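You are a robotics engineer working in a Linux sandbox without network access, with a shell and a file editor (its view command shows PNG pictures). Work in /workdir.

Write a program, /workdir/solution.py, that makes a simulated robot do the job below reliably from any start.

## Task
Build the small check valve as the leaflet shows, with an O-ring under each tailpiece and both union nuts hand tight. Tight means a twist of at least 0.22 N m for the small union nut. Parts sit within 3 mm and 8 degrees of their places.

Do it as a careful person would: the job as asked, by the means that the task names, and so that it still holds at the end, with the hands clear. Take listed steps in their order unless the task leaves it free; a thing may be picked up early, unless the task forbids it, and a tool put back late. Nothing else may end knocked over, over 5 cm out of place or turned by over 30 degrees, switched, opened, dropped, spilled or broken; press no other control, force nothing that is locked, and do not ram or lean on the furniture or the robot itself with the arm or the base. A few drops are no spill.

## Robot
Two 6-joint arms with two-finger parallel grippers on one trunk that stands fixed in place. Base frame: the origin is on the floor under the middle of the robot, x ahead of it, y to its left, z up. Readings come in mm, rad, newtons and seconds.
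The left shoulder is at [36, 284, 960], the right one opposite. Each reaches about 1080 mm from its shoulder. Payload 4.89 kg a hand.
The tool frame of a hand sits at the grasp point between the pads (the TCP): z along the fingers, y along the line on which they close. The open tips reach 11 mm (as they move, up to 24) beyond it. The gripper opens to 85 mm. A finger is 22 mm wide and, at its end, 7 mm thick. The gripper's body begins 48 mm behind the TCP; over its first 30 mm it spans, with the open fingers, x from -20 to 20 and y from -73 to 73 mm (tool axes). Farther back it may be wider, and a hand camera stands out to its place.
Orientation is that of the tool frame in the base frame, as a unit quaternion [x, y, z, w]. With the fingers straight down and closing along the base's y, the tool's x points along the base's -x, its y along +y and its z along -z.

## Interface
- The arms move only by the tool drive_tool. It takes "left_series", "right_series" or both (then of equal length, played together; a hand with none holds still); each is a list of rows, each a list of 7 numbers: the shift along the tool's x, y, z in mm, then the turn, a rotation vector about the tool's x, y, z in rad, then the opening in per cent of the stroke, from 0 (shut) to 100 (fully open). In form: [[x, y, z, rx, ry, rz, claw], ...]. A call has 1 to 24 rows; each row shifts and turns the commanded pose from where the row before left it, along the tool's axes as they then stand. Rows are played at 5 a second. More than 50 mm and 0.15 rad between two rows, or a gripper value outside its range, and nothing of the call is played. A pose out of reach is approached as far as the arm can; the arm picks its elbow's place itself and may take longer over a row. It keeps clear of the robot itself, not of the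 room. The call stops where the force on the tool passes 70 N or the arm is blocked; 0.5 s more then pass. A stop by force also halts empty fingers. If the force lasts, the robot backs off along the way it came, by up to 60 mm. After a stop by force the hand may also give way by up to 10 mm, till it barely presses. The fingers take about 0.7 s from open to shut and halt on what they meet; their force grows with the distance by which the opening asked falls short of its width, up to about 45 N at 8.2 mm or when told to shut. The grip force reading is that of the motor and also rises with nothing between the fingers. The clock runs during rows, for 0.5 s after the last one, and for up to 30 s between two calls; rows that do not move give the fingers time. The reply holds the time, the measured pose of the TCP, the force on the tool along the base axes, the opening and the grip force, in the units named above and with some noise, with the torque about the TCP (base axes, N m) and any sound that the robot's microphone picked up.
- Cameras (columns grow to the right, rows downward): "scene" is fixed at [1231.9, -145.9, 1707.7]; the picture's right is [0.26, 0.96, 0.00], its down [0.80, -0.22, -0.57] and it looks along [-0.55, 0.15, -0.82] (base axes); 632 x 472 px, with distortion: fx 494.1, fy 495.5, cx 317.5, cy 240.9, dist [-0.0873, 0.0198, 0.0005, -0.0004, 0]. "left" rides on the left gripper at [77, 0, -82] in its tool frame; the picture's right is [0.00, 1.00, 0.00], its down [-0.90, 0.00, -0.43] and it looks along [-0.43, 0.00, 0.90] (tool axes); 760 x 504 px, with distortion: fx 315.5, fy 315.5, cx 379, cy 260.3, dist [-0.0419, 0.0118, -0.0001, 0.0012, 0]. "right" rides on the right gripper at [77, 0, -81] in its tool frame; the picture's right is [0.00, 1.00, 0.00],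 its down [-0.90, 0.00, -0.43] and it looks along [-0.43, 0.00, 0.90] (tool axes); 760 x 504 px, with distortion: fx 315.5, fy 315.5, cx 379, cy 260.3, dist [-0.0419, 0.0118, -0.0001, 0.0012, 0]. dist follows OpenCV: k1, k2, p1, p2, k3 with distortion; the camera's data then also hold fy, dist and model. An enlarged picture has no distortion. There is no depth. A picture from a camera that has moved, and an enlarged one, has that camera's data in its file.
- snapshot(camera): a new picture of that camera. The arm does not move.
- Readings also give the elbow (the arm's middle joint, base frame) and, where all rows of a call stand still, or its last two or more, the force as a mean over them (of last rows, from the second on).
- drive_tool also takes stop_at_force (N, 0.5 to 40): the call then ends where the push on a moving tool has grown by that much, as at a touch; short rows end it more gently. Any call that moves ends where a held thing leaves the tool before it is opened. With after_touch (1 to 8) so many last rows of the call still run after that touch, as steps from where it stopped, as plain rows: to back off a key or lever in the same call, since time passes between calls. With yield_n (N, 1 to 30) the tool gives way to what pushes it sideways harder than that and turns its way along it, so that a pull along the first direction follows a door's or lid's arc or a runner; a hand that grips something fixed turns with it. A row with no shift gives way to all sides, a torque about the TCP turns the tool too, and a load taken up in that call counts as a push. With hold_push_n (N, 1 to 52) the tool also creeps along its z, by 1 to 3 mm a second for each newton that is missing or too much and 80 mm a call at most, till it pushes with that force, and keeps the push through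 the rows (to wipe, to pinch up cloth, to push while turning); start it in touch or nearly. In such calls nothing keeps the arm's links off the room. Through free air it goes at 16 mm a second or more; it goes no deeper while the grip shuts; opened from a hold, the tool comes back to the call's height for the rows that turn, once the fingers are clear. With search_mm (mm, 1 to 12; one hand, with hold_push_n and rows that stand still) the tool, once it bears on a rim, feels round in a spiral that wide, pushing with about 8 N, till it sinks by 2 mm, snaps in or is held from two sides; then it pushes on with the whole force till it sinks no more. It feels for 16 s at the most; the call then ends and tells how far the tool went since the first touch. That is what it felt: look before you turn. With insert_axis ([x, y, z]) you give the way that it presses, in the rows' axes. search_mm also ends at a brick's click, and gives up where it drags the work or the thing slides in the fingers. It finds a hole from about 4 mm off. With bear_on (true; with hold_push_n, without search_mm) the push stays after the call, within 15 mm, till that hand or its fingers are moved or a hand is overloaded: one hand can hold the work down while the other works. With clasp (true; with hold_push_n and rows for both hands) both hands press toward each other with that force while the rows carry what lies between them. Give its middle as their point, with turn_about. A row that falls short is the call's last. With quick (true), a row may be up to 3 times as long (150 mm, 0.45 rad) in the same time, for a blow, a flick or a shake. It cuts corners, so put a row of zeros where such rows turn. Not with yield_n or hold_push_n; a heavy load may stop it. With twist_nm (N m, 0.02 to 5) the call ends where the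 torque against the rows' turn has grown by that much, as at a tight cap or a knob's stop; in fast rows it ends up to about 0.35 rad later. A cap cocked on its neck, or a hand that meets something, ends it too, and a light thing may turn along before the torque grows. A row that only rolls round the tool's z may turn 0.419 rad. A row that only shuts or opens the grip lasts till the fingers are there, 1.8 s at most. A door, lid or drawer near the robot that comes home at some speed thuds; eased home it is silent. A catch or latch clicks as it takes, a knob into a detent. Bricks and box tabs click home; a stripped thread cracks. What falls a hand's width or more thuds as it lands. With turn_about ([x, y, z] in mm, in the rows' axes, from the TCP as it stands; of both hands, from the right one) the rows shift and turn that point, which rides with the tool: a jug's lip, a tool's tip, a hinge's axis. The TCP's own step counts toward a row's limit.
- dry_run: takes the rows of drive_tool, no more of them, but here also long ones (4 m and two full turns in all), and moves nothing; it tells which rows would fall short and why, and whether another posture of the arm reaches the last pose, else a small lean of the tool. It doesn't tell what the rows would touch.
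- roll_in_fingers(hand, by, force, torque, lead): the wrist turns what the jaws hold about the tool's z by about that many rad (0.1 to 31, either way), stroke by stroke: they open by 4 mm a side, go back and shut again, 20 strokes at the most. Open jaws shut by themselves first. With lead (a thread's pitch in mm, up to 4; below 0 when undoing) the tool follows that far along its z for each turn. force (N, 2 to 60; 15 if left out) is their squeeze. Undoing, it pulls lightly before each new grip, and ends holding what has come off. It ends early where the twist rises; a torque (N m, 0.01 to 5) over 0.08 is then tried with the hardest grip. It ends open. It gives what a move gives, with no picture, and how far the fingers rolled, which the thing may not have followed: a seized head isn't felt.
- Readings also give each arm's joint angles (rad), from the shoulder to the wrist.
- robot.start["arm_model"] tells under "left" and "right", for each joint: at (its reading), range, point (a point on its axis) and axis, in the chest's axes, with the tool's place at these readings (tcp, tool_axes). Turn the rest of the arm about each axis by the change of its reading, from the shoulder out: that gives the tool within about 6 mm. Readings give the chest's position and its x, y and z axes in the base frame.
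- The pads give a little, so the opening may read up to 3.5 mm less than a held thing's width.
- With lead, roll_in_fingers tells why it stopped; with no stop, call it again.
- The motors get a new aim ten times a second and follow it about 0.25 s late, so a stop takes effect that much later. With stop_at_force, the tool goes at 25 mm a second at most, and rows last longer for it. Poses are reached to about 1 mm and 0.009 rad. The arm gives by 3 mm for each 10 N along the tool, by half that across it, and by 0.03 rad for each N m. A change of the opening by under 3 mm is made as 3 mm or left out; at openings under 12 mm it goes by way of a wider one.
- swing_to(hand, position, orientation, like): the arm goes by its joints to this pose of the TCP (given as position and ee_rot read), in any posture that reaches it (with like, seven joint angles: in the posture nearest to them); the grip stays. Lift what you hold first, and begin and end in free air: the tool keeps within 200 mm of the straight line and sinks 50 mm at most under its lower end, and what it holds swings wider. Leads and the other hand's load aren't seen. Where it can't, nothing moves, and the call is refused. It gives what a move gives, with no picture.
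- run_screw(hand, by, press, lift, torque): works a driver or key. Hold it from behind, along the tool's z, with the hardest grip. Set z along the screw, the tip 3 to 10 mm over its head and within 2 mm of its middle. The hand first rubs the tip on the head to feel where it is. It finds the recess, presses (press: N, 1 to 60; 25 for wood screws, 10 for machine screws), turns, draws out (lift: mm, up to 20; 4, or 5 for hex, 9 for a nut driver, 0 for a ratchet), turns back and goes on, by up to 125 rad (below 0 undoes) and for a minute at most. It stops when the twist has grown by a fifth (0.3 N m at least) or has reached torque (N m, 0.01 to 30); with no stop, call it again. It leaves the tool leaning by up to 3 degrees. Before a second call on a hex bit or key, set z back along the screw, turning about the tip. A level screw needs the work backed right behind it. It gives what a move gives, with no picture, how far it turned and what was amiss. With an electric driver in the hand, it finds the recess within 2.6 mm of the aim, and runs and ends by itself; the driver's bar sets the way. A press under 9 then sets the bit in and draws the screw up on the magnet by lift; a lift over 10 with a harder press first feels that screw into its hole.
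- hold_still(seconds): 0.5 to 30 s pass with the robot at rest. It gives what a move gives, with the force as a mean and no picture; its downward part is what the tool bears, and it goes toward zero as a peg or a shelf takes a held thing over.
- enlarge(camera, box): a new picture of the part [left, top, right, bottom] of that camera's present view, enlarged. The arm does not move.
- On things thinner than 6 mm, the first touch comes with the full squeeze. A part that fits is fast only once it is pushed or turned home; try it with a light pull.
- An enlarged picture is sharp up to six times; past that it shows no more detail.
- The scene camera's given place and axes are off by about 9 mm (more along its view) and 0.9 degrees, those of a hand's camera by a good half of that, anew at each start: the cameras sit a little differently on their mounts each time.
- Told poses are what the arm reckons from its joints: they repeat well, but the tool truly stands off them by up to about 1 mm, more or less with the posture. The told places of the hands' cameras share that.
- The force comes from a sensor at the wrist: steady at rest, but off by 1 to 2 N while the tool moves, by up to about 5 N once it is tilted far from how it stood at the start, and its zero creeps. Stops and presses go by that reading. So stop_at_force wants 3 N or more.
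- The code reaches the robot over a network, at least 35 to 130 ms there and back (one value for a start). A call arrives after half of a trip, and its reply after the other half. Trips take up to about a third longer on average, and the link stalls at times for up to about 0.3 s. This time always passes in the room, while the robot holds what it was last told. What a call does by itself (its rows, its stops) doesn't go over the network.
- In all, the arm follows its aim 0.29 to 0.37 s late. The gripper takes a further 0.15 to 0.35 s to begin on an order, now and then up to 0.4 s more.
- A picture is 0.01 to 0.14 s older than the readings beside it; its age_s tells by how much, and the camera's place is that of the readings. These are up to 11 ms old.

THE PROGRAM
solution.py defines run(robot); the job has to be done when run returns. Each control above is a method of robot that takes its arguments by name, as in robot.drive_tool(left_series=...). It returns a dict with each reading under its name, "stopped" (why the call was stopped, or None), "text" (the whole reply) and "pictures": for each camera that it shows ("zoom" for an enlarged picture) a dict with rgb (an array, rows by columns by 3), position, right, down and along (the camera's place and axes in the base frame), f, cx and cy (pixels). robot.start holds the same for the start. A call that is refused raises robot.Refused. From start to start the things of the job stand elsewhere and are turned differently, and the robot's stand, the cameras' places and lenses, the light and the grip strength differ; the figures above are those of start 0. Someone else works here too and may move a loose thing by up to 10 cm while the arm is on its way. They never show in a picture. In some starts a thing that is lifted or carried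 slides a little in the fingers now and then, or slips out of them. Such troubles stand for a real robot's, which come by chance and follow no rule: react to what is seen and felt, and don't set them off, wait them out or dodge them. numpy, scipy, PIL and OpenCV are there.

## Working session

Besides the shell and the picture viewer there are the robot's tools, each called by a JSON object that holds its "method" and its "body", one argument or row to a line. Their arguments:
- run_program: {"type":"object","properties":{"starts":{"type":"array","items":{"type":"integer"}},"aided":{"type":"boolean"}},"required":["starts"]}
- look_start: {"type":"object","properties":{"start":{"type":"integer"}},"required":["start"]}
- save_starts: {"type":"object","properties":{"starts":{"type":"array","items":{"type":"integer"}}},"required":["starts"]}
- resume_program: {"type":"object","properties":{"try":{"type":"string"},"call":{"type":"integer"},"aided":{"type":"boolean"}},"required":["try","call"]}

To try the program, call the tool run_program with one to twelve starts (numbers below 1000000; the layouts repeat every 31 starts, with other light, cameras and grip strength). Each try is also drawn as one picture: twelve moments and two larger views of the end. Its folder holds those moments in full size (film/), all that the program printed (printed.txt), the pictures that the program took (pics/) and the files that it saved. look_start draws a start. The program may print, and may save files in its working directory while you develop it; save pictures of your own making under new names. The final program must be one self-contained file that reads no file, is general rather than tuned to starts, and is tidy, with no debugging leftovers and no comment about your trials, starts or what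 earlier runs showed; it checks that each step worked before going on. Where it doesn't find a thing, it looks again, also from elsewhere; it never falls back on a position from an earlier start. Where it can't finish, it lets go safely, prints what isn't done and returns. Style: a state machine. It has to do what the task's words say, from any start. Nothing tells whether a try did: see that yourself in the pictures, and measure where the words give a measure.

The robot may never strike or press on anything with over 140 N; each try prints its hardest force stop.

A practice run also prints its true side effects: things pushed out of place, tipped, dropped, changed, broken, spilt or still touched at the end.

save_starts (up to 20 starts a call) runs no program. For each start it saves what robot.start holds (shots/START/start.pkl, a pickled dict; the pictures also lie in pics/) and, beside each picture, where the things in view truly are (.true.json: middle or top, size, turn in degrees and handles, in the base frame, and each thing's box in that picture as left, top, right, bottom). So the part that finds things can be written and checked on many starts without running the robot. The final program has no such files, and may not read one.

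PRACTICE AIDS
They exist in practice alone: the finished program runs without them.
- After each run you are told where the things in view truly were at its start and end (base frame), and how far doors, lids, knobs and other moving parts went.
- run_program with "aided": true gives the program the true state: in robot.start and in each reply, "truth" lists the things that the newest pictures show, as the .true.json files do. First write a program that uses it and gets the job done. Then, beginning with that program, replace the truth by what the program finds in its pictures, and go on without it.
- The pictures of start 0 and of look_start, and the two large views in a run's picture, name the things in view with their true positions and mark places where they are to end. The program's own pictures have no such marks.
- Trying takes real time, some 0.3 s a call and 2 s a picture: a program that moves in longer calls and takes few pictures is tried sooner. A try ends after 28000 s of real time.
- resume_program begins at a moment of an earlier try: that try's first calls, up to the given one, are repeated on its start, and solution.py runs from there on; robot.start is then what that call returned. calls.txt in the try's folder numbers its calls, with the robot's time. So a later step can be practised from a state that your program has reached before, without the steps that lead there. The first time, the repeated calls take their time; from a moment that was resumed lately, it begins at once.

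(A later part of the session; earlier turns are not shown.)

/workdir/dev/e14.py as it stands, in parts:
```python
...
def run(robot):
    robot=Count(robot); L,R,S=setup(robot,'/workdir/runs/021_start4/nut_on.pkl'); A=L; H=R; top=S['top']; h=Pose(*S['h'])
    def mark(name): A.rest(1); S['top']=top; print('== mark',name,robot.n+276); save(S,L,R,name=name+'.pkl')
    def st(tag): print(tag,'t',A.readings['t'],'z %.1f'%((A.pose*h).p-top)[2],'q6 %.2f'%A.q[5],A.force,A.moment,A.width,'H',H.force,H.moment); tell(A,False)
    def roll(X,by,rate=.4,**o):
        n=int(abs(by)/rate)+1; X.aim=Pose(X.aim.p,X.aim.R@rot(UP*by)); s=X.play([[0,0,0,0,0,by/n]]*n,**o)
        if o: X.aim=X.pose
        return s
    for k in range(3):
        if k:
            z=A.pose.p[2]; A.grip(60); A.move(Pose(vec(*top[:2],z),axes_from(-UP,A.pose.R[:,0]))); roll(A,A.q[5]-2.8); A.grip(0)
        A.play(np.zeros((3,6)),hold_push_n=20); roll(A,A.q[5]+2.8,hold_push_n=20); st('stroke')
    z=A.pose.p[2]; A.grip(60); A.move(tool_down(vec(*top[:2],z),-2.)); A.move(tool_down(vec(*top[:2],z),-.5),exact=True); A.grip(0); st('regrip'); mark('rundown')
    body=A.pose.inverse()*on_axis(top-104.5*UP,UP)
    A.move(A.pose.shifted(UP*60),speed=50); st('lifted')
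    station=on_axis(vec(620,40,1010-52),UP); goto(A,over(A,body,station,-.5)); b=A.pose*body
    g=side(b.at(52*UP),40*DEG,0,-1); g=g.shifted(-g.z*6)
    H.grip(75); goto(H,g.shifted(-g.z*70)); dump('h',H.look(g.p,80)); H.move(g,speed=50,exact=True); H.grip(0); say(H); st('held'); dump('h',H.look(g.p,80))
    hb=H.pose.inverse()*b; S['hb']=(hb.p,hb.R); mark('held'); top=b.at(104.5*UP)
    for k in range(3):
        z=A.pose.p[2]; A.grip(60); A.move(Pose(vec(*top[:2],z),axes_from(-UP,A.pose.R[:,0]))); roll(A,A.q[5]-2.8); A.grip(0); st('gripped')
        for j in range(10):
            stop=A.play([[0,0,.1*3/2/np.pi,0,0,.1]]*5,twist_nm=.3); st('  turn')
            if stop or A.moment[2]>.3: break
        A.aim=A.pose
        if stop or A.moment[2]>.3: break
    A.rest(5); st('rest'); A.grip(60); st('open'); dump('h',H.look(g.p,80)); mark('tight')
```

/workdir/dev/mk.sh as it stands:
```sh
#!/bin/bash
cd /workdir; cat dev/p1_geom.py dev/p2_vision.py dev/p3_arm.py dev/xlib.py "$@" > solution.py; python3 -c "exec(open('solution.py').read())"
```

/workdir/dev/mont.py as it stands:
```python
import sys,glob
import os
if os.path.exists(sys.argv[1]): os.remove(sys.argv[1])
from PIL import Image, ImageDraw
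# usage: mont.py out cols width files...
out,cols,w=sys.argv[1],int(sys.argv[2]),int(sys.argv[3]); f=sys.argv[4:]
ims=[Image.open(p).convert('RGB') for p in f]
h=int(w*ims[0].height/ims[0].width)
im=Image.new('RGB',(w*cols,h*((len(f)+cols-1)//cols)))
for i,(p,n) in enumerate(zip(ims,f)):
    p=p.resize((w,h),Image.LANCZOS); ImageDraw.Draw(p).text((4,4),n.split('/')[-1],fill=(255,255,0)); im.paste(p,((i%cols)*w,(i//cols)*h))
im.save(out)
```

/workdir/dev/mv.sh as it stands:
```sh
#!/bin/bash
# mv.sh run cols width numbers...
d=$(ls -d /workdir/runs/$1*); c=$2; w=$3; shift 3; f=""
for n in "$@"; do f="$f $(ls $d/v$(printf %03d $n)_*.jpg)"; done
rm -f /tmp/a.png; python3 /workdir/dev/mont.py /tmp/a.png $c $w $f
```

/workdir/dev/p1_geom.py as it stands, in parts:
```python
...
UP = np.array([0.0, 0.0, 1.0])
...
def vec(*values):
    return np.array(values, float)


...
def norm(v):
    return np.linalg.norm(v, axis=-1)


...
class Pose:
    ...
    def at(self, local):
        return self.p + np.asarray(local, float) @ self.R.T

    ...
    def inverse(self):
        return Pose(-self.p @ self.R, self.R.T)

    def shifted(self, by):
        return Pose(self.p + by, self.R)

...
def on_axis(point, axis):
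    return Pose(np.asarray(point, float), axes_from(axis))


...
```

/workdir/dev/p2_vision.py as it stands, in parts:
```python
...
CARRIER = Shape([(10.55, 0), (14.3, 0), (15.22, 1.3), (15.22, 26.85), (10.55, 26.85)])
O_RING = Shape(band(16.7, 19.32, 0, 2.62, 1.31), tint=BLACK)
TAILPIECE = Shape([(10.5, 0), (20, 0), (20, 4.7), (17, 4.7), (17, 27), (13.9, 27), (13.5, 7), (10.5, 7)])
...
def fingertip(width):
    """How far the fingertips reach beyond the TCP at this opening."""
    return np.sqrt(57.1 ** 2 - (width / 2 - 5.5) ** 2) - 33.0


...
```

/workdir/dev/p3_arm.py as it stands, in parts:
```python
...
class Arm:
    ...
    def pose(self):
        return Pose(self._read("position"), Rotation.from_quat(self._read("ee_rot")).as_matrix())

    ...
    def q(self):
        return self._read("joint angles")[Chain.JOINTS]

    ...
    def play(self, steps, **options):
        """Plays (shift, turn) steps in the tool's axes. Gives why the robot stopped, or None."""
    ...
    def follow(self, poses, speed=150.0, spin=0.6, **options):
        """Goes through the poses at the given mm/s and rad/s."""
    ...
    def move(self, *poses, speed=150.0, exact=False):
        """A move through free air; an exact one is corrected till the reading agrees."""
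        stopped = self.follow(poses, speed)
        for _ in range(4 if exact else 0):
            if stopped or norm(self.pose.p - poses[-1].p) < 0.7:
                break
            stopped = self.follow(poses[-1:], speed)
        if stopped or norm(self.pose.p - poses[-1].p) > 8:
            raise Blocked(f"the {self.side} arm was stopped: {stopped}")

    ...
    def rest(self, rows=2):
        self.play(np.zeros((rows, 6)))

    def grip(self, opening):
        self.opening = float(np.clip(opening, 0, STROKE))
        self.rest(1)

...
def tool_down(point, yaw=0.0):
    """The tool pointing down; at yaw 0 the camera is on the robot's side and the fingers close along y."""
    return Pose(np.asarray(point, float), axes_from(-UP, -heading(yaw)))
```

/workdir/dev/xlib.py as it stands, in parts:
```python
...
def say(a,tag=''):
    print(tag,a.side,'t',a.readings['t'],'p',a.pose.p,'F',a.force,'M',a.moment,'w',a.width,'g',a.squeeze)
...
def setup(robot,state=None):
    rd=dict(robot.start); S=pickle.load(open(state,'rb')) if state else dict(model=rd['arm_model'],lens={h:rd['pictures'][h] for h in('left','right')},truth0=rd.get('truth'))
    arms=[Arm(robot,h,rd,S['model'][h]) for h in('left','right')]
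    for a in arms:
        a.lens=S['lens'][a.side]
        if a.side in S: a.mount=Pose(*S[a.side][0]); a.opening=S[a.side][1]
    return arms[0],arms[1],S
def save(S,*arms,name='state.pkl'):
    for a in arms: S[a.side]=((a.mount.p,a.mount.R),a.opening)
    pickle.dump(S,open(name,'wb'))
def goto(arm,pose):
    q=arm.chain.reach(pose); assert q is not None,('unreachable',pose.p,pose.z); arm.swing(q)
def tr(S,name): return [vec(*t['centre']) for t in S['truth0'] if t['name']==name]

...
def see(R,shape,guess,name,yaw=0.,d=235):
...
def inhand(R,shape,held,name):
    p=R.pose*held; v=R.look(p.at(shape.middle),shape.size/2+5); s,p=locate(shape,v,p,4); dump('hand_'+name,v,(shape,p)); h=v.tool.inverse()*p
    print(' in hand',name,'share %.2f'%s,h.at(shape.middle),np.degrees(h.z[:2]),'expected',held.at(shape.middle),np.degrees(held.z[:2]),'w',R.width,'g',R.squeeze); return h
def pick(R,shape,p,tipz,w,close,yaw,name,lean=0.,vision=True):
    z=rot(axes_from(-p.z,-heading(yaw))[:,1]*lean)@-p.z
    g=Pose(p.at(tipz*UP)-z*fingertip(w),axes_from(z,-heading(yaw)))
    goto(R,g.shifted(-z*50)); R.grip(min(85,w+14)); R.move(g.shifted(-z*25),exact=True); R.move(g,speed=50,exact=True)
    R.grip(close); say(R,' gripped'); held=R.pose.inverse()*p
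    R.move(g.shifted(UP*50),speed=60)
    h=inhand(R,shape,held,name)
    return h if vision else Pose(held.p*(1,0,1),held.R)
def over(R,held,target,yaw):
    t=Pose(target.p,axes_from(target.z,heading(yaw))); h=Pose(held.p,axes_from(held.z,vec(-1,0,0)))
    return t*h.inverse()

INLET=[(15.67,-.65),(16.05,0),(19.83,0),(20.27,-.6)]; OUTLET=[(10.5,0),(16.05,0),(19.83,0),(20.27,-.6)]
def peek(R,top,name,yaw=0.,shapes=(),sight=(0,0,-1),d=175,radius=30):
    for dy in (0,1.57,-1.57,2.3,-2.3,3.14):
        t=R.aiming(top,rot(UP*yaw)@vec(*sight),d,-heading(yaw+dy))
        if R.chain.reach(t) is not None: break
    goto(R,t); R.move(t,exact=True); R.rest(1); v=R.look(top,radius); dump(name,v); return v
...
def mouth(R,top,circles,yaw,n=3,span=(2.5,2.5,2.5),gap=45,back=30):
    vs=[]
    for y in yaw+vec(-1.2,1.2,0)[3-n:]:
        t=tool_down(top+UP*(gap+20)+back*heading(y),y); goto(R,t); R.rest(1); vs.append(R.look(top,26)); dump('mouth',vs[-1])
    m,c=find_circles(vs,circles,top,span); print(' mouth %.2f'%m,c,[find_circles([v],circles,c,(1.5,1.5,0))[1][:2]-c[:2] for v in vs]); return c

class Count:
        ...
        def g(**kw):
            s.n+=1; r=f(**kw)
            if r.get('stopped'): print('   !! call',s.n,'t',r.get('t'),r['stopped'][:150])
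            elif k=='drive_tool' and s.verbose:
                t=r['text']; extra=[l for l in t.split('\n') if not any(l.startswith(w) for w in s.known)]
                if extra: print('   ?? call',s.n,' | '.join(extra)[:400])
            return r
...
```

{"method": "resume_program", "body": {
  "try": "021_start4",
  "call": 276,
  "aided": true
}}

```text
start 4: the program ran to its end; ended at 420 s after 9 calls; force stops 0; side effects: cv nut a is still touched; picture: runs/025_start4/film.png
truly, at the start (base frame, mm): clear valve body middle [718.0, 63.0, 823.0], turned 77.0 degrees; grey ball cage middle [746.0, -19.0, 796.0], turned -71.0 degrees; orange check ball middle [589.0, 36.0, 781.0], turned -121.0 degrees; thick seat seal middle [795.0, -10.0, 781.0], turned 0.0 degrees; small tailpiece middle [530.0, 58.0, 783.0], turned -92.0 degrees; small tailpiece middle [634.0, -66.0, 780.0], turned 15.0 degrees; white seat carrier middle [591.0, 127.0, 783.0], turned 164.0 degrees; thin o-ring middle [465.0, 85.0, 780.0], turned 0.0 degrees; small union nut middle [803.0, 104.0, 782.0], turned 1.0 degrees; thin o-ring middle [465.0, 0.0, 780.0], turned 0.0 degrees; small union nut middle [973.0, -25.0, 782.0], turned 95.0 degrees; red desk sign middle [779.0, 396.0, 807.0], turned -16.0 degrees; desk sign back leaf middle [785.0, 415.0, 807.0], turned to 0.0 degrees (shut -20.0, open 0.0); outlet tailpiece middle [623.0, 241.0, 791.0], turned -114.0 degrees; outlet union nut middle [606.0, 249.0, 791.0], turned 66.0 degrees; valve leaflet middle [514.0, 500.0, 893.0], turned 0.0 degrees
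truly, at the end (base frame, mm): clear valve body middle [715.0, 62.0, 823.0], turned 69.0 degrees; small tailpiece middle [715.0, 62.0, 890.0], turned -101.0 degrees; small tailpiece middle [634.0, -66.0, 780.0], turned 15.0 degrees; white seat carrier middle [715.0, 62.0, 863.0], turned 152.0 degrees; small union nut middle [715.0, 62.0, 881.0], turned 34.0 degrees; thin o-ring middle [465.0, 0.0, 780.0], turned 0.0 degrees; small union nut middle [973.0, -25.0, 782.0], turned 95.0 degrees; plywood valve board middle [700.0, 40.0, 769.0], turned 0.0 degrees; outlet tailpiece middle [623.0, 241.0, 791.0], turned -114.0 degrees; outlet union nut middle [606.0, 249.0, 791.0], turned 66.0 degrees; clear check valve middle [550.0, 274.0, 791.0], turned 66.0 degrees; blue parts tray middle [925.0, 215.0, 770.0], turned 2.0 degrees; inlet union nut middle [495.0, 298.0, 791.0], turned -114.0 degrees; red desk sign middle [779.0, 396.0, 807.0], turned -16.0 degrees; inlet tailpiece middle [478.0, 306.0, 791.0], turned 66.0 degrees; desk sign back leaf middle [785.0, 415.0, 807.0], turned to 0.0 degrees (shut -20.0, open 0.0)
truly, parts that move: desk sign back leaf turns from -20 (shut) to 0 (open) degrees: 0 at the start, 0 to 0 on the way, 0 at the end
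start t 400.8 p [ 0.13  0.12 22.4 ] tilt [-0.5   0.36] q6 -0.18 [-0.6 -0.1  0.3] [ 0.03 -0.07  0.  ] 51.8
    body[715, 62, 824] t0 y78 tail[715, 61, 890] t0 y-92 nut[715, 62, 885] t0 y121
push t 402.2 p [ 0.13  0.12 22.3 ] tilt [-0.39  0.34] q6 -0.18 [-4.   1.8 19.3] [0.07 0.12 0.  ] 51.8
    body[715, 62, 824] t0 y78 tail[715, 61, 890] t0 y-92 nut[715, 62, 884] t0 y121
   text: 
stroke t 404.5 p [ 0.43  0.12 20.8 ] tilt [-0.46  0.22] q6 -2.79 [-3.8  1.4 19.4] [0.03 0.03 0.05] 51.8
    body[715, 62, 824] t0 y77 tail[715, 62, 890] t0 y-92 nut[716, 62, 883] t1 y-29
   text: 
rest t 405.8 p [ 0.53  0.12 20.8 ] tilt [-0.46  0.22] q6 -2.79 [-3.5  1.2 19.3] [0.06 0.   0.01] 51.8
    body[715, 62, 824] t0 y77 tail[715, 62, 890] t0 y-92 nut[716, 62, 883] t1 y-29
open t 407.6 p [ 0.53  0.12 20.9 ] tilt [-0.46  0.22] q6 -2.79 [-0.8  0.   0.3] [ 0.   -0.11  0.  ] 60.8
    body[715, 63, 823] t0 y77 tail[714, 62, 890] t0 y-92 nut[715, 63, 883] t0 y-29
   text: 
rest t 409.0 p [ 0.53  0.12 20.9 ] tilt [-0.46  0.22] q6 -2.79 [-0.6 -0.4  0.2] [ 0.08 -0.08  0.  ] 60.8
    body[715, 63, 823] t0 y77 tail[714, 62, 890] t0 y-92 nut[715, 63, 883] t0 y-29
back t 412.3 p [-0.27  0.22 11.5 ] tilt [-0.96  0.16] q6 2.40 [-0.5  0.1  0.2] [-0.01 -0.07  0.01] 60.8
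    body[715, 63, 823] t0 y77 tail[714, 62, 890] t0 y-92 nut[715, 63, 883] t0 y-29
shut t 414.5 p [-0.47  0.12 11.8 ] tilt [-0.97  0.17] q6 2.40 [-1.3  0.   2.7] [ 0.01 -0.12  0.  ] 51.8
    body[714, 62, 823] t0 y77 tail[714, 62, 890] t0 y-92 nut[714, 62, 883] t0 y-29
stroke t 418.3 p [0.03 0.42 8.9 ] tilt [-0.11 -0.35] q6 -2.79 [-1.9  0.6 18.3] [-0.09 -0.12  0.05] 51.8
    body[715, 62, 823] t0 y69 tail[715, 62, 890] t0 y-101 nut[715, 62, 881] t0 y34
   text: 
rest t 419.6 p [0.03 0.42 8.9 ] tilt [-0.11 -0.35] q6 -2.79 [-2.   0.9 18. ] [-0.14 -0.15  0.04] 51.8
    body[715, 62, 823] t0 y69 tail[715, 62, 890] t0 y-101 nut[715, 62, 881] t0 y34
```

```bash
cd /workdir; python3 - <<'EOF'
s=open('dev/p3_arm.py').read()
s=s.replace('''        stopped = self.follow(poses, speed)
        for _ in range(4 if exact else 0):
            if stopped or norm(self.pose.p - poses[-1].p) < 0.7:
                break
''','''        stopped = self.follow(poses, speed)
        for _ in range(4):
            if stopped or norm(self.pose.p - poses[-1].p) < (0.7 if exact else 4):
                break
''')
open('dev/p3_arm.py','w').write(s)
s=open('dev/e14.py').read()
s=s.replace("roll(A,A.q[5]+2.8,hold_push_n=20); st('stroke')","roll(A,A.q[5]+2.8,hold_push_n=20); st('stroke'); A.play([[0,0,-4,0,0,0]]*2); A.aim=A.pose; st('eased')")
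open('dev/e14.py','w').write(s)
EOF
dev/mk.sh dev/e14.py
```

```text
(no output)
```

{"method": "resume_program", "body": {
  "try": "021_start4",
  "call": 276,
  "aided": true
}}

```text
start 4: the program ran to its end; ended at 516 s after 62 calls; force stops 0; side effects: cv body is still touched; picture: runs/026_start4/film.png
truly, at the start (base frame, mm): clear valve body middle [718.0, 63.0, 823.0], turned 77.0 degrees; grey ball cage middle [746.0, -19.0, 796.0], turned -71.0 degrees; orange check ball middle [589.0, 36.0, 781.0], turned -121.0 degrees; thick seat seal middle [795.0, -10.0, 781.0], turned 0.0 degrees; small tailpiece middle [530.0, 58.0, 783.0], turned -92.0 degrees; small tailpiece middle [634.0, -66.0, 780.0], turned 15.0 degrees; white seat carrier middle [591.0, 127.0, 783.0], turned 164.0 degrees; thin o-ring middle [465.0, 85.0, 780.0], turned 0.0 degrees; small union nut middle [803.0, 104.0, 782.0], turned 1.0 degrees; thin o-ring middle [465.0, 0.0, 780.0], turned 0.0 degrees; small union nut middle [973.0, -25.0, 782.0], turned 95.0 degrees; red desk sign middle [779.0, 396.0, 807.0], turned -16.0 degrees; desk sign back leaf middle [785.0, 415.0, 807.0], turned to 0.0 degrees (shut -20.0, open 0.0); outlet tailpiece middle [623.0, 241.0, 791.0], turned -114.0 degrees; outlet union nut middle [606.0, 249.0, 791.0], turned 66.0 degrees; valve leaflet middle [514.0, 500.0, 893.0], turned 0.0 degrees
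truly, at the end (base frame, mm): clear valve body middle [621.0, 39.0, 1011.0], turned 75.0 degrees; small tailpiece middle [620.0, 40.0, 1077.0], turned 178.0 degrees; small tailpiece middle [634.0, -66.0, 780.0], turned 15.0 degrees; white seat carrier middle [621.0, 40.0, 1049.0], turned 104.0 degrees; small union nut middle [621.0, 40.0, 1061.0], turned -62.0 degrees; thin o-ring middle [465.0, 0.0, 780.0], turned 0.0 degrees; small union nut middle [973.0, -25.0, 782.0], turned 95.0 degrees; plywood valve board middle [700.0, 40.0, 769.0], turned 0.0 degrees; outlet tailpiece middle [623.0, 241.0, 791.0], turned -114.0 degrees; outlet union nut middle [606.0, 249.0, 791.0], turned 66.0 degrees; clear check valve middle [550.0, 274.0, 791.0], turned 66.0 degrees; inlet union nut middle [495.0, 298.0, 791.0], turned -114.0 degrees; inlet tailpiece middle [478.0, 306.0, 791.0], turned 66.0 degrees; blue parts tray middle [925.0, 215.0, 770.0], turned 2.0 degrees; red desk sign middle [779.0, 396.0, 807.0], turned -16.0 degrees
truly, parts that move: desk sign back leaf turns from -20 (shut) to 0 (open) degrees: 0 at the start, 0 to 0 on the way, 0 at the end
1] 51.8 H [0.1 2.  5.3] [ 0.08 -0.1  -0.2 ]
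    body[621, 40, 1011] t0 y75 tail[621, 40, 1078] t0 y-95 nut[621, 40, 1063] t0 y152
  turn t 491.0 z -13.8 q6 -2.20 [-0.6  0.1 -4.4] [-0.02 -0.04  0.06] 51.8 H [-0.1  2.1  6.4] [ 0.05  0.05 -0.26]
    body[621, 39, 1012] t0 y75 tail[621, 39, 1079] t0 y-95 nut[621, 40, 1064] t0 y124
gripped t 500.2 z -13.5 q6 2.80 [-1.1 -0.8  0.3] [ 0.14 -0.14  0.01] 51.8 H [-0.3  1.8  0.4] [ 0.    0.07 -0.18]
    body[621, 40, 1010] t1 y75 tail[621, 40, 1077] t1 y-95 nut[621, 40, 1062] t1 y124
  turn t 501.9 z -13.8 q6 2.30 [-0.6 -0.5 -0.5] [ 0.07 -0.09  0.04] 51.8 H [-0.4  1.4  0.3] [ 0.06  0.07 -0.21]
    body[621, 39, 1010] t1 y75 tail[621, 40, 1077] t1 y-95 nut[621, 40, 1062] t1 y95
  turn t 503.7 z -14.0 q6 1.80 [ 0.4 -0.4  0. ] [-0.01 -0.06  0.04] 51.8 H [-1.2  2.   0.2] [ 0.05 -0.01 -0.22]
    body[620, 40, 1010] t1 y75 tail[621, 40, 1077] t1 y-95 nut[621, 40, 1062] t1 y67
  turn t 505.4 z -14.1 q6 1.30 [-0.5  0.1  0.2] [-0.06 -0.09  0.05] 51.8 H [-1.2  1.9  0.2] [ 0.05 -0.02 -0.27]
    body[620, 39, 1010] t0 y75 tail[621, 40, 1077] t0 y-99 nut[621, 40, 1061] t0 y38
  turn t 507.2 z -14.2 q6 0.80 [ 0.2 -1.3 -0.3] [ 0.06 -0.08  0.06] 51.8 H [-1.4  2.2  0.6] [ 0.07  0.03 -0.23]
    body[620, 40, 1010] t0 y75 tail[620, 40, 1077] t0 y-127 nut[620, 40, 1061] t0 y9
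   ?? call 56 heard: snap
  turn t 508.9 z -14.2 q6 0.30 [ 0.6 -1.1  0.1] [-0.07  0.02  0.07] 51.8 H [-1.4  2.1  0.4] [ 0.14 -0.15 -0.24]
    body[620, 40, 1011] t0 y75 tail[620, 40, 1077] t0 y-156 nut[620, 40, 1061] t0 y-20
   ?? call 57 heard: snap
  turn t 510.7 z -13.9 q6 -0.20 [ 0.2 -1.   0.8] [-0.42  0.2   0.24] 51.8 H [-1.2  2.8  0.5] [ 0.4  -0.21 -0.44]
    body[620, 40, 1011] t0 y75 tail[620, 40, 1077] t0 y178 nut[620, 40, 1062] t0 y-48
   !! call 58 t 512.2 stopped in row 4 (left hand): the torque grew by the amount asked; the commanded pose is now the measured one
  turn t 512.2 z -14.4 q6 -0.48 [-0.8  0.6 -0.1] [ 0.16  0.   -0.22] 51.8 H [0.5 0.9 0.4] [-0.02  0.12  0.05]
    body[621, 39, 1011] t0 y75 tail[621, 39, 1077] t0 y178 nut[621, 39, 1061] t0 y-62
rest t 513.9 z -14.2 q6 -0.47 [-1.6  0.5  0.2] [ 0.29 -0.25 -0.09] 51.8 H [0.7 0.2 0.4] [-0.12  0.4  -0.1 ]
    body[621, 39, 1011] t0 y75 tail[621, 39, 1077] t0 y178 nut[621, 39, 1061] t0 y-61
open t 515.3 z -14.2 q6 -0.46 [-0.6 -0.7  0. ] [ 0.1  -0.07 -0.01] 60.5 H [0.  1.3 0.7] [-0.01  0.09 -0.09]
    body[621, 39, 1011] t0 y75 tail[620, 40, 1077] t0 y178 nut[621, 40, 1061] t0 y-62
== mark tight 338
```

```bash
cd /workdir; cat runs/026_start4/printed.txt | head -60; dev/mv.sh 026 3 500 1 2 3
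```

```text
stroke t 404.5 z -5.2 q6 -2.79 [-3.8  1.4 19.4] [0.03 0.03 0.05] 51.8 H [ 0.  -0.1 -0.3] [0.02 0.01 0.  ]
    body[715, 62, 824] t0 y77 tail[715, 62, 890] t0 y-92 nut[716, 62, 883] t1 y-29
eased t 405.6 z -5.2 q6 -2.79 [-0.5 -0.3  3.9] [ 0.02 -0.22  0.  ] 51.8 H [ 0.  -0.1 -0.1] [ 0.02 -0.01 -0.01]
    body[715, 63, 824] t0 y77 tail[715, 62, 890] t0 y-92 nut[715, 62, 883] t0 y-29
stroke t 419.1 z -9.8 q6 -2.80 [-2.   1.7 19. ] [0.   0.01 0.06] 51.5 H [-0.1 -0.5  0. ] [ 0.06 -0.02 -0.01]
    body[716, 62, 824] t0 y75 tail[715, 61, 890] t0 y-95 nut[716, 62, 880] t0 y11
eased t 420.2 z -9.7 q6 -2.80 [0.4 0.  3.4] [-0.03 -0.21  0.03] 51.5 H [-0.1 -0.4 -0.3] [ 0.06 -0.01 -0.03]
    body[715, 62, 824] t0 y75 tail[715, 61, 890] t0 y-95 nut[715, 62, 881] t0 y11
stroke t 433.5 z -14.1 q6 -2.79 [-0.9 -0.4 19. ] [0.22 0.13 0.06] 51.8 H [ 0.  -0.3 -0.5] [ 0.05  0.02 -0.03]
    body[715, 62, 823] t0 y74 tail[715, 61, 890] t0 y-96 nut[715, 62, 878] t0 y50
eased t 434.7 z -14.1 q6 -2.79 [-1.  -0.5  4. ] [ 0.14 -0.08  0.03] 51.8 H [ 0.1  0.2 -0.5] [-0.03  0.01  0.  ]
    body[715, 62, 823] t0 y74 tail[715, 61, 890] t0 y-96 nut[715, 62, 878] t0 y50
regrip t 445.2 z -14.3 q6 -0.18 [-0.2  0.1 -0.4] [-0.02 -0.04 -0.01] 51.8 H [-0.1  0.  -0.6] [ 0.   -0.02  0.  ]
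    body[715, 61, 823] t0 y74 tail[715, 61, 890] t0 y-96 nut[715, 61, 878] t0 y50
== mark rundown 299
lifted t 448.1 z 45.3 q6 -0.18 [-0.7 -0.3 -1.5] [ 0.05 -0.09 -0.01] 51.8 H [-0.3 -0.1 -0.6] [ 0.02 -0.05 -0.01]
    body[715, 61, 883] t0 y74 tail[715, 61, 950] t0 y-96 nut[715, 61, 938] t0 y50
 right t 463.4 p [ 616.3   35.9 1009.1] F [-0.5  1.2  0.4] M [ 0.02  0.08 -0.17] w 48.6 g 38.1
held t 463.4 z 172.3 q6 -0.10 [-0.9  0.  -1.5] [ 0.08 -0.11 -0.01] 51.8 H [-0.5  1.2  0.4] [ 0.02  0.08 -0.17]
    body[620, 39, 1010] t0 y74 tail[620, 39, 1077] t0 y-96 nut[621, 39, 1064] t0 y50
== mark held 309
gripped t 471.5 z -13.5 q6 2.80 [-0.5 -0.3  0.4] [ 0.07 -0.03  0.  ] 51.8 H [-0.5  1.7  0.2] [ 0.03  0.07 -0.18]
    body[621, 40, 1010] t0 y74 tail[621, 39, 1077] t0 y-96 nut[621, 40, 1064] t0 y50
  turn t 473.2 z -13.7 q6 2.30 [-0.6 -0.6  0. ] [ 0.08 -0.06  0.04] 51.8 H [-0.8  1.8  0.1] [ 0.04  0.05 -0.28]
    body[621, 40, 1010] t0 y74 tail[621, 39, 1077] t0 y-96 nut[621, 40, 1064] t0 y21
  turn t 475.1 z -13.9 q6 1.80 [-0.9 -0.5 -0.2] [ 0.06 -0.01  0.04] 51.8 H [-0.7  2.   0.3] [-0.04  0.04 -0.26]
    body[621, 40, 1010] t0 y74 tail[621, 40, 1077] t0 y-96 nut[621, 40, 1064] t0 y-7
  turn t 476.8 z -13.8 q6 1.30 [-1.3 -1.1 -0.1] [ 0.06 -0.04  0.04] 51.8 H [-0.3  2.7  0.2] [-0.07  0.04 -0.26]
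    body[621, 40, 1010] t0 y74 tail[621, 40, 1077] t0 y-96 nut[621, 40, 1064] t0 y-36
  turn t 478.6 z -14.3 q6 0.80 [-1.  -0.8 -0.2] [ 0.08 -0.09  0.04] 51.8 H [-0.6  2.2  0.1] [ 0.    0.06 -0.26]
    body[621, 40, 1010] t0 y74 tail[621, 39, 1077] t0 y-96 nut[621, 40, 1063] t0 y-65
  turn t 481.2 z -13.7 q6 0.30 [-1.4 -0.8 -0.9] [ 0.08 -0.16  0.04] 51.8 H [-0.3  2.   3.1] [ 0.01  0.07 -0.23]
    body[621, 40, 1011] t0 y74 tail[621, 39, 1078] t0 y-96 nut[621, 40, 1064] t0 y-93
  turn t 483.1 z -14.1 q6 -0.20 [-1.2  0.  -2.3] [ 0.01 -0.09 -0.01] 51.8 H [-0.5  1.9  4.7] [ 0.03  0.08 -0.22]
    body[621, 40, 1011] t0 y74 tail[621, 40, 1078] t0 y-96 nut[621, 40, 1064] t0 y-122
  turn t 485.8 z -13.7 q6 -0.70 [-0.9 -0.2 -4. ] [ 0.16 -0.54  0.05] 51.8 H [-0.5  2.1  6.9] [-0.09  0.45 -0.26]
    body[620, 39, 1011] t0 y75 tail[620, 39, 1078] t0 y-95 nut[621, 40, 1064] t0 y-150
  turn t 487.5 z -13.9 q6 -1.20 [-0.3  0.2 -2.6] [ 0.04 -0.18  0.03] 51.8 H [-0.2  1.7  4.6] [ 0.    0.17 -0.21]
    body[620, 40, 1011] t0 y75 tail[620, 40, 1078] t0 y-95 nut[621, 40, 1064] t0 y-179
  turn t 489.2 z -14.1 q6 -1.70 [-0.6 -0.1 -3.4] [ 0.03  0.07 -0.01] 51.8 H [0.1 2.  5.3] [ 0.08 -0.1  -0.2 ]
    body[621, 40, 1011] t0 y75 tail[621, 40, 1078] t0 y-95 nut[621, 40, 1063] t0 y152
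  turn t 491.0 z -13.8 q6 -2.20 [-0.6  0.1 -4.4] [-0.02 -0.04  0.06] 51.8 H [-0.1  2.1  6.4] [ 0.05  0.05 -0.26]
    body[621, 39, 1012] t0 y75 tail[621, 39, 1079] t0 y-95 nut[621, 40, 1064] t0 y124
gripped t 500.2 z -13.5 q6 2.80 [-1.1 -0.8  0.3] [ 0.14 -0.14  0.01] 51.8 H [-0.3  1.8  0.4] [ 0.    0.07 -0.18]
    body[621, 40, 1010] t1 y75 tail[621, 40, 1077] t1 y-95 nut[621, 40, 1062] t1 y124
  turn t 501.9 z -13.8 q6 2.30 [-0.6 -0.5 -0.5] [ 0.07 -0.09  0.04] 51.8 H [-0.4  1.4  0.3] [ 0.06  0.07 -0.21]
    body[621, 39, 1010] t1 y75 tail[621, 40, 1077] t1 y-95 nut[621, 40, 1062] t1 y95
  turn t 503.7 z -14.0 q6 1.80 [ 0.4 -0.4  0. ] [-0.01 -0.06  0.04] 51.8 H [-1.2  2.   0.2] [ 0.05 -0.01 -0.22]
    body[620, 40, 1010] t1 y75 tail[621, 40, 1077] t1 y-95 nut[621, 40, 1062] t1 y67
  turn t 505.4 z -14.1 q6 1.30 [-0.5  0.1  0.2] [-0.06 -0.09  0.05] 51.8 H [-1.2  1.9  0.2] [ 0.05 -0.02 -0.27]
    body[620, 39, 1010] t0 y75 tail[621, 40, 1077] t0 y-99 nut[621, 40, 1061] t0 y38
  turn t 507.2 z -14.2 q6 0.80 [ 0.2 -1.3 -0.3] [ 0.06 -0.08  0.06] 51.8 H [-1.4  2.2  0.6] [ 0.07  0.03 -0.23]
    body[620, 40, 1010] t0 y75 tail[620, 40, 1077] t0 y-127 nut[620, 40, 1061] t0 y9
   ?? call 56 heard: snap
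  turn t 508.9 z -14.2 q6 0.30 [ 0.6 -1.1  0.1] [-0.07  0.02  0.07] 51.8 H [-1.4  2.1  0.4] [ 0.14 -0.15 -0.24]
    body[620, 40, 1011] t0 y75 tail[620, 40, 1077] t0 y-156 nut[620, 40, 1061] t0 y-20
   ?? call 57 heard: snap
  turn t 510.7 z -13.9 q6 -0.20 [ 0.2 -1.   0.8] [-0.42  0.2   0.24] 51.8 H [-1.2  2.8  0.5] [ 0.4  -0.21 -0.44]
    body[620, 40, 1011] t0 y75 tail[620, 40, 1077] t0 y178 nut[620, 40, 1062] t0 y-48
   !! call 58 t 512.2 stopped in row 4 (left hand): the torque grew by the amount asked; the commanded pose is now the measured one
```

View /workdir/runs/026_start4/film.png

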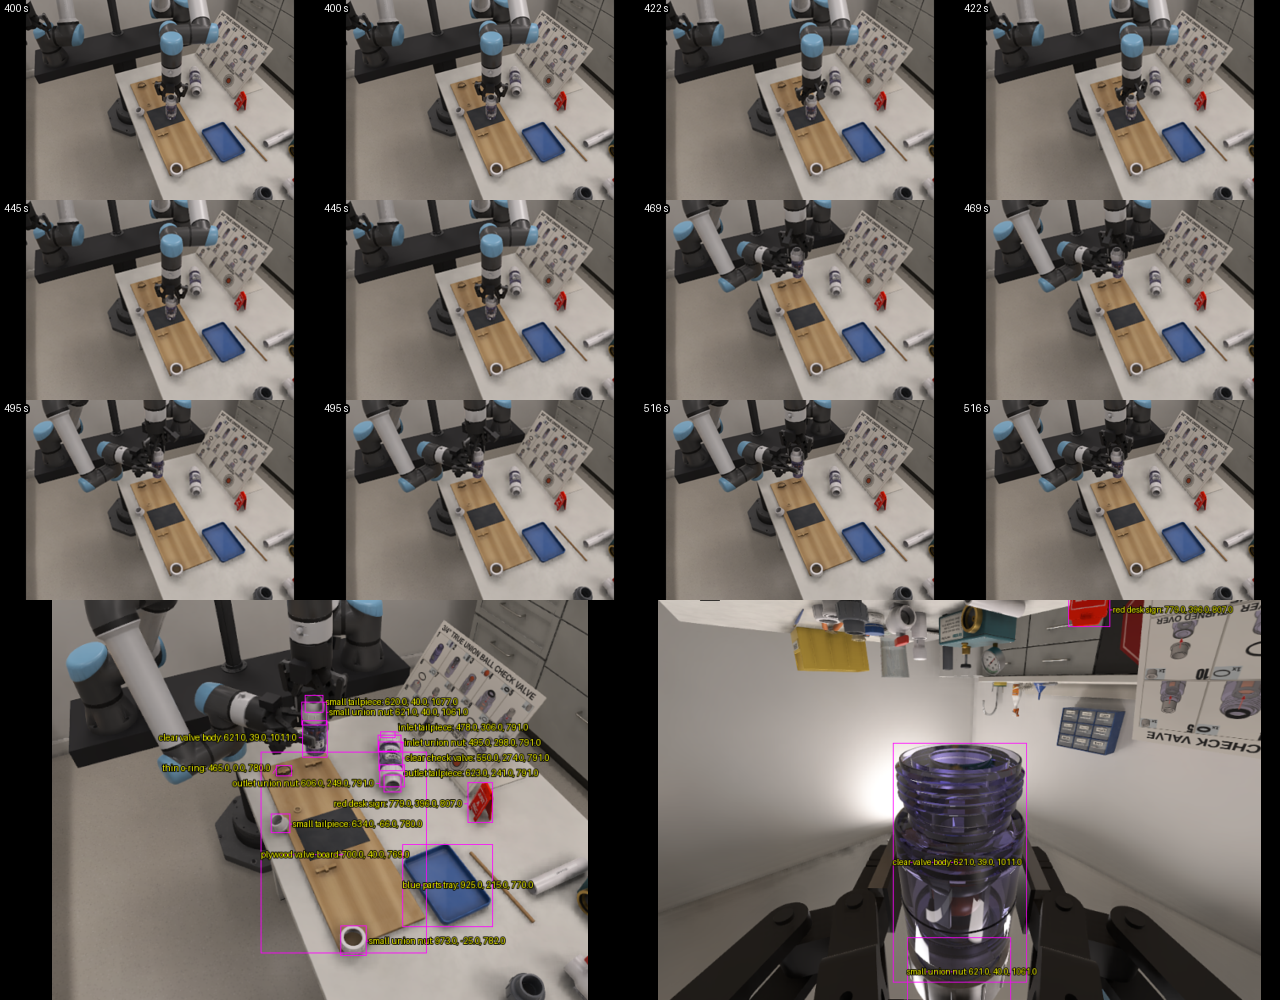

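```bash
cd /workdir; cat dev/e12.py; grep -n "heard" runs/*/printed.txt | head; cat > dev/e16.py <<'EOF'
def run(robot):
    robot=Count(robot); L,R,S=setup(robot,'/workdir/runs/019_start4/carrier.pkl'); A=L; top=S['top']
    def st(tag): print(tag,'t',A.readings['t'],'tip',A.pose.at(fingertip(A.width)*UP)-top,A.force,A.moment,A.width); print([(t['name'],t['centre']) for t in A.readings['truth'] if 'centre' in t and norm(vec(*t['centre'][:2])-top[:2])<10])
    A.grip(0); goto(A,tool_down(top+UP*70,-.5)); top=mouth(A,top,INLET,-.5,2,(2,2,0)); goto(A,tool_down(top+UP*50,-.5))
    A.move(tool_down(top+UP*(fingertip(0)+3),-.5),exact=True); st('above')
    for f in (5,10,20,30,40,50):
        A.play(np.zeros((10,6)),hold_push_n=f); st('push %d'%f)
    A.play([[0,0,-10,0,0,0]]*6)
EOF
dev/mk.sh dev/e16.py
```

```text
def run(robot):
    robot=Count(robot); L,R,S=setup(robot,'/workdir/runs/013_start4/ball.pkl'); A=L; Y=-.5
    def mark(name): A.rest(1); S['top']=top; print('== mark',name,robot.n+107); save(S,L,R,name=name+'.pkl')
    at=lambda z,h,y=Y:over(A,h,on_axis(top+z*UP,UP),y)
    def up(): A.move(A.pose.shifted(UP*(980-A.pose.p[2])))
    top=vec(717,63,876); sp=(2,2,0)
    p=on_axis(vec(794.8,-10.3,779),UP)
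    h=pick(A,SEAL,p,0.5,28,23.5,-1.57,"seal",vision=False); up()
    top=mouth(A,top,INLET,Y,n=2,span=sp)
    goto(A,at(20,h)); A.move(at(4,h),exact=True)
    A.follow([at(-3,h)],speed=4,stop_at_force=3); say(A,'seal in'); print((A.pose*h).p-top)
    A.grip(34); up(); peek(A,top,'seal_in',Y); tell(A); up(); mark('seal')
    p=see(A,CARRIER,on_axis(tr(S,'white seat carrier')[0]-13.5*UP,UP),'carrier',Y); up()
    h=pick(A,CARRIER,p,16,30.5,0,-.5,'carrier'); up()
    top=mouth(A,top,INLET,Y,n=2,span=sp)
    goto(A,at(20,h)); h=inhand(A,CARRIER,h,'carrier'); A.move(at(3,h),exact=True)
    A.follow([at(-14,h)],speed=6,stop_at_force=4); say(A,'carrier in'); print((A.pose*h).p-top)
    A.grip(40); up(); peek(A,top,'carrier_in',Y); tell(A); up(); mark('carrier')
    c=vec(*S['rings'][0]); g=tool_down(c+UP*(fingertip(6)+.3)+vec(16.2,0,0),-1.57)
    A.grip(14); goto(A,g.shifted(UP*30)); A.move(g.shifted(UP*15),exact=True); A.move(g,speed=50,exact=True); A.grip(0); say(A,'ring')
    h=A.pose.inverse()*on_axis(c,UP); A.move(g.shifted(UP*40),speed=50); h=inhand(A,O_RING,h,'ring'); up()
    top=mouth(A,top,INLET,Y,n=2,span=sp)
    goto(A,at(20,h)); h=inhand(A,O_RING,h,'ring'); A.move(at(3,h),exact=True)
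    A.follow([at(-3,h)],speed=3,stop_at_force=3); say(A,'ring in'); print((A.pose*h).p-top); dump('ring_at',A.look(top,28))
    A.grip(14); up(); peek(A,top,'ring_in',Y); tell(A); peek(A,top,'ring_in',Y,sight=(.8,0,-.6),d=220); up(); mark('ring')
    p=see(A,TAILPIECE,on_axis(tr(S,'small tailpiece')[0]-13.5*UP,UP),'tail',Y); up()
    h=pick(A,TAILPIECE,p,10,34,0,-.5,'tail'); up()
    top=mouth(A,top,INLET,Y,n=2,span=sp)
    goto(A,at(20,h)); h=inhand(A,TAILPIECE,h,'tail'); A.move(at(4,h),exact=True)
    A.follow([at(-4,h)],speed=3,stop_at_force=4); say(A,'tail in'); print((A.pose*h).p-top)
    A.grip(44); up(); peek(A,top,'tail_in',Y); tell(A); tp=see(A,TAILPIECE,on_axis(top,UP),'tail_on',Y); up(); mark('tail')
    p=see(A,NUT,on_axis(tr(S,'small union nut')[0]-12*UP,UP),'nut',Y); up()
    h=pick(A,NUT,p,5,51,0,-.5,'nut'); up(); top=vec(*tp.p[:2],876)
    goto(A,at(45,h)); h=inhand(A,NUT,h,'nut'); A.move(at(30,h),exact=True); S['h']=(h.p,h.R); mark('nut_over')
    A.follow([at(-20,h)],speed=6,stop_at_force=4); say(A,'nut on'); print((A.pose*h).p-top); tell(A); dump('nut_on',A.look(top,40)); mark('nut_on')
runs/026_start4/printed.txt:54:   ?? call 56 heard: snap
runs/026_start4/printed.txt:57:   ?? call 57 heard: snap
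```

{"method": "resume_program", "body": {
  "try": "019_start4",
  "call": 168,
  "aided": true
}}

```text
start 4: the program ran to its end; ended at 276 s after 17 calls; force stops 0; side effects: none; picture: runs/027_start4/film.png
truly, at the start (base frame, mm): clear valve body middle [718.0, 63.0, 823.0], turned 77.0 degrees; grey ball cage middle [746.0, -19.0, 796.0], turned -71.0 degrees; orange check ball middle [589.0, 36.0, 781.0], turned -121.0 degrees; thick seat seal middle [795.0, -10.0, 781.0], turned 0.0 degrees; small tailpiece middle [530.0, 58.0, 783.0], turned -92.0 degrees; small tailpiece middle [634.0, -66.0, 780.0], turned 15.0 degrees; white seat carrier middle [591.0, 127.0, 783.0], turned 164.0 degrees; thin o-ring middle [465.0, 85.0, 780.0], turned 0.0 degrees; small union nut middle [803.0, 104.0, 782.0], turned 1.0 degrees; thin o-ring middle [465.0, 0.0, 780.0], turned 0.0 degrees; small union nut middle [973.0, -25.0, 782.0], turned 95.0 degrees; red desk sign middle [779.0, 396.0, 807.0], turned -16.0 degrees; desk sign back leaf middle [785.0, 415.0, 807.0], turned to 0.0 degrees (shut -20.0, open 0.0); outlet tailpiece middle [623.0, 241.0, 791.0], turned -114.0 degrees; outlet union nut middle [606.0, 249.0, 791.0], turned 66.0 degrees; valve leaflet middle [514.0, 500.0, 893.0], turned 0.0 degrees
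truly, at the end (base frame, mm): clear valve body middle [717.0, 63.0, 823.0], turned 78.0 degrees; grey ball cage middle [718.0, 63.0, 818.0], turned -21.0 degrees; orange check ball middle [718.0, 63.0, 830.0], turned -166.0 degrees; thick seat seal middle [717.0, 63.0, 846.0], turned 62.0 degrees; small tailpiece middle [530.0, 58.0, 783.0], turned -92.0 degrees; small tailpiece middle [634.0, -66.0, 780.0], turned 15.0 degrees; white seat carrier middle [717.0, 63.0, 862.0], turned 164.0 degrees; thin o-ring middle [465.0, 85.0, 780.0], turned 0.0 degrees; small union nut middle [803.0, 104.0, 782.0], turned 1.0 degrees; thin o-ring middle [465.0, 0.0, 780.0], turned 0.0 degrees; small union nut middle [973.0, -25.0, 782.0], turned 95.0 degrees; plywood valve board middle [700.0, 40.0, 769.0], turned 0.0 degrees; outlet tailpiece middle [623.0, 241.0, 791.0], turned -114.0 degrees; outlet union nut middle [606.0, 249.0, 791.0], turned 66.0 degrees; clear check valve middle [550.0, 274.0, 791.0], turned 66.0 degrees; blue parts tray middle [925.0, 215.0, 770.0], turned 2.0 degrees
truly, parts that move: desk sign back leaf turns from -20 (shut) to 0 (open) degrees: 0 at the start, 0 to 0 on the way, 0 at the end
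 mouth 1.08 [716.4   62.95 876.  ] [array([ 0.05, -0.15]), array([0.  , 0.15])]
above t 257.6 tip [0.25 0.14 2.77] [ 0.1 -0.4  0. ] [0.06 0.02 0.01] 0.0
[('clear valve body', [717.0, 63.0, 823.0]), ('grey ball cage', [717.0, 63.0, 818.0]), ('orange check ball', [717.0, 63.0, 830.0]), ('thick seat seal', [716.0, 63.0, 846.0]), ('white seat carrier', [717.0, 63.0, 863.0])]
push 5 t 260.3 tip [ 0.25 -0.16  0.37] [-0.7  0.5  4.3] [0.03 0.05 0.02] 0.0
[('clear valve body', [717.0, 63.0, 823.0]), ('grey ball cage', [717.0, 63.0, 818.0]), ('orange check ball', [717.0, 63.0, 830.0]), ('thick seat seal', [716.0, 63.0, 846.0]), ('white seat carrier', [717.0, 63.0, 863.0])]
push 10 t 263.1 tip [ 0.36 -0.22  0.37] [-2.   1.3 10.4] [0.   0.09 0.02] 0.0
[('clear valve body', [717.0, 63.0, 823.0]), ('grey ball cage', [717.0, 63.0, 818.0]), ('orange check ball', [717.0, 63.0, 830.0]), ('thick seat seal', [717.0, 63.0, 846.0]), ('white seat carrier', [717.0, 63.0, 863.0])]
push 20 t 265.8 tip [ 0.49 -0.27  0.17] [-3.5  2.  20. ] [0.06 0.19 0.01] 0.0
[('clear valve body', [717.0, 63.0, 823.0]), ('grey ball cage', [717.0, 63.0, 818.0]), ('orange check ball', [717.0, 63.0, 830.0]), ('thick seat seal', [717.0, 63.0, 846.0]), ('white seat carrier', [717.0, 63.0, 863.0])]
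   ?? call 14 heard: snap
push 30 t 268.6 tip [ 0.67  0.03 -0.83] [-5.4  3.1 30.1] [0.08 0.29 0.02] 0.0
[('clear valve body', [717.0, 63.0, 823.0]), ('grey ball cage', [718.0, 63.0, 818.0]), ('orange check ball', [718.0, 63.0, 830.0]), ('thick seat seal', [717.0, 63.0, 846.0]), ('white seat carrier', [717.0, 63.0, 862.0])]
push 40 t 271.3 tip [ 0.62  0.12 -0.83] [-5.2  2.5 39.5] [0.18 0.32 0.01] 0.0
[('clear valve body', [717.0, 63.0, 823.0]), ('grey ball cage', [718.0, 63.0, 818.0]), ('orange check ball', [718.0, 63.0, 830.0]), ('thick seat seal', [717.0, 63.0, 846.0]), ('white seat carrier', [717.0, 63.0, 862.0])]
push 50 t 274.1 tip [ 0.73  0.07 -0.93] [-7.2  3.3 50.6] [0.25 0.43 0.01] 0.0
[('clear valve body', [717.0, 63.0, 823.0]), ('grey ball cage', [718.0, 63.0, 818.0]), ('orange check ball', [718.0, 63.0, 830.0]), ('thick seat seal', [717.0, 63.0, 846.0]), ('white seat carrier', [717.0, 63.0, 862.0])]
```

```bash
cd /workdir; cat > dev/e17.py <<'EOF'
def run(robot):
    robot=Count(robot); L,R,S=setup(robot,'/workdir/runs/019_start4/seal.pkl'); A=L; top=S['top']; Y=-.5; sp=(2,2,0)
    def mark(name): A.rest(1); S['top']=top; print('== mark',name,robot.n+133); save(S,L,R,name=name+'.pkl')
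    at=lambda z,h,y=Y:over(A,h,on_axis(top+z*UP,UP),y)
    def up(): A.move(A.pose.shifted(UP*(980-A.pose.p[2])))
    def st(tag): print(tag,'tip',A.pose.at(fingertip(A.width)*UP)-top,A.force,A.moment,A.width,[(t['name'][-4:],t['centre'][2]) for t in A.readings['truth'] if 'centre' in t and norm(vec(*t['centre'][:2])-top[:2])<10])
    def press(w,z0,z1,tag,fs=(5,15,30,45)):
        A.grip(w); goto(A,tool_down(top+UP*(50+max(z0,0)),Y)); A.move(tool_down(top+UP*(fingertip(w)+z0),Y),exact=True)
        A.follow([tool_down(top+UP*(fingertip(w)+z1),Y)],speed=8,stop_at_force=4); st(tag+' touch')
        for f in fs: A.play(np.zeros((8,6)),hold_push_n=f); st(tag+' push %d'%f)
        A.play([[0,0,-10,0,0,0]]*6); A.aim=A.pose; up()
    top=mouth(A,top,INLET,Y,2,sp)
    press(0,3,-30,'seal')
    p=see(A,CARRIER,on_axis(tr(S,'white seat carrier')[0]-13.5*UP,UP),'carrier',Y); up()
    h=pick(A,CARRIER,p,16,30.5,0,-.5,'carrier'); up()
    top=mouth(A,top,INLET,Y,n=2,span=sp)
    goto(A,at(20,h)); h=inhand(A,CARRIER,h,'carrier'); A.move(at(3,h),exact=True)
    A.follow([at(-14,h)],speed=6,stop_at_force=4); say(A,'carrier in'); print((A.pose*h).p-top)
    A.grip(40); up(); press(0,4,-3,'carrier'); mark('carrier')
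    c=vec(*S['rings'][0]); g=tool_down(c+UP*(fingertip(6)+.3)+vec(16.2,0,0),-1.57)
    A.grip(14); goto(A,g.shifted(UP*30)); A.move(g.shifted(UP*15),exact=True); A.move(g,speed=50,exact=True); A.grip(0); say(A,'ring')
    h=A.pose.inverse()*on_axis(c,UP); A.move(g.shifted(UP*40),speed=50); h=inhand(A,O_RING,h,'ring'); up()
    top=mouth(A,top,INLET,Y,n=2,span=sp)
    goto(A,at(20,h)); h=inhand(A,O_RING,h,'ring'); A.move(at(3,h),exact=True)
    A.follow([at(-3,h)],speed=3,stop_at_force=3); say(A,'ring in'); print((A.pose*h).p-top)
    A.grip(14); up(); peek(A,top,'ring_in',Y); up(); mark('ring_laid')
    press(28,6,-3,'ring'); peek(A,top,'ring_in',Y); up(); mark('ring')
    p=see(A,TAILPIECE,on_axis(tr(S,'small tailpiece')[0]-13.5*UP,UP),'tail',Y); up()
    h=pick(A,TAILPIECE,p,10,34,0,-.5,'tail'); up()
    top=mouth(A,top,INLET,Y,n=2,span=sp)
    goto(A,at(20,h)); h=inhand(A,TAILPIECE,h,'tail'); A.move(at(4,h),exact=True)
    A.follow([at(-4,h)],speed=3,stop_at_force=4); say(A,'tail in'); print((A.pose*h).p-top)
    A.grip(44); up(); mark('tail_laid'); press(23,32,24,'tail'); mark('tail')
EOF
dev/mk.sh dev/e17.py
```

```text
(no output)
```

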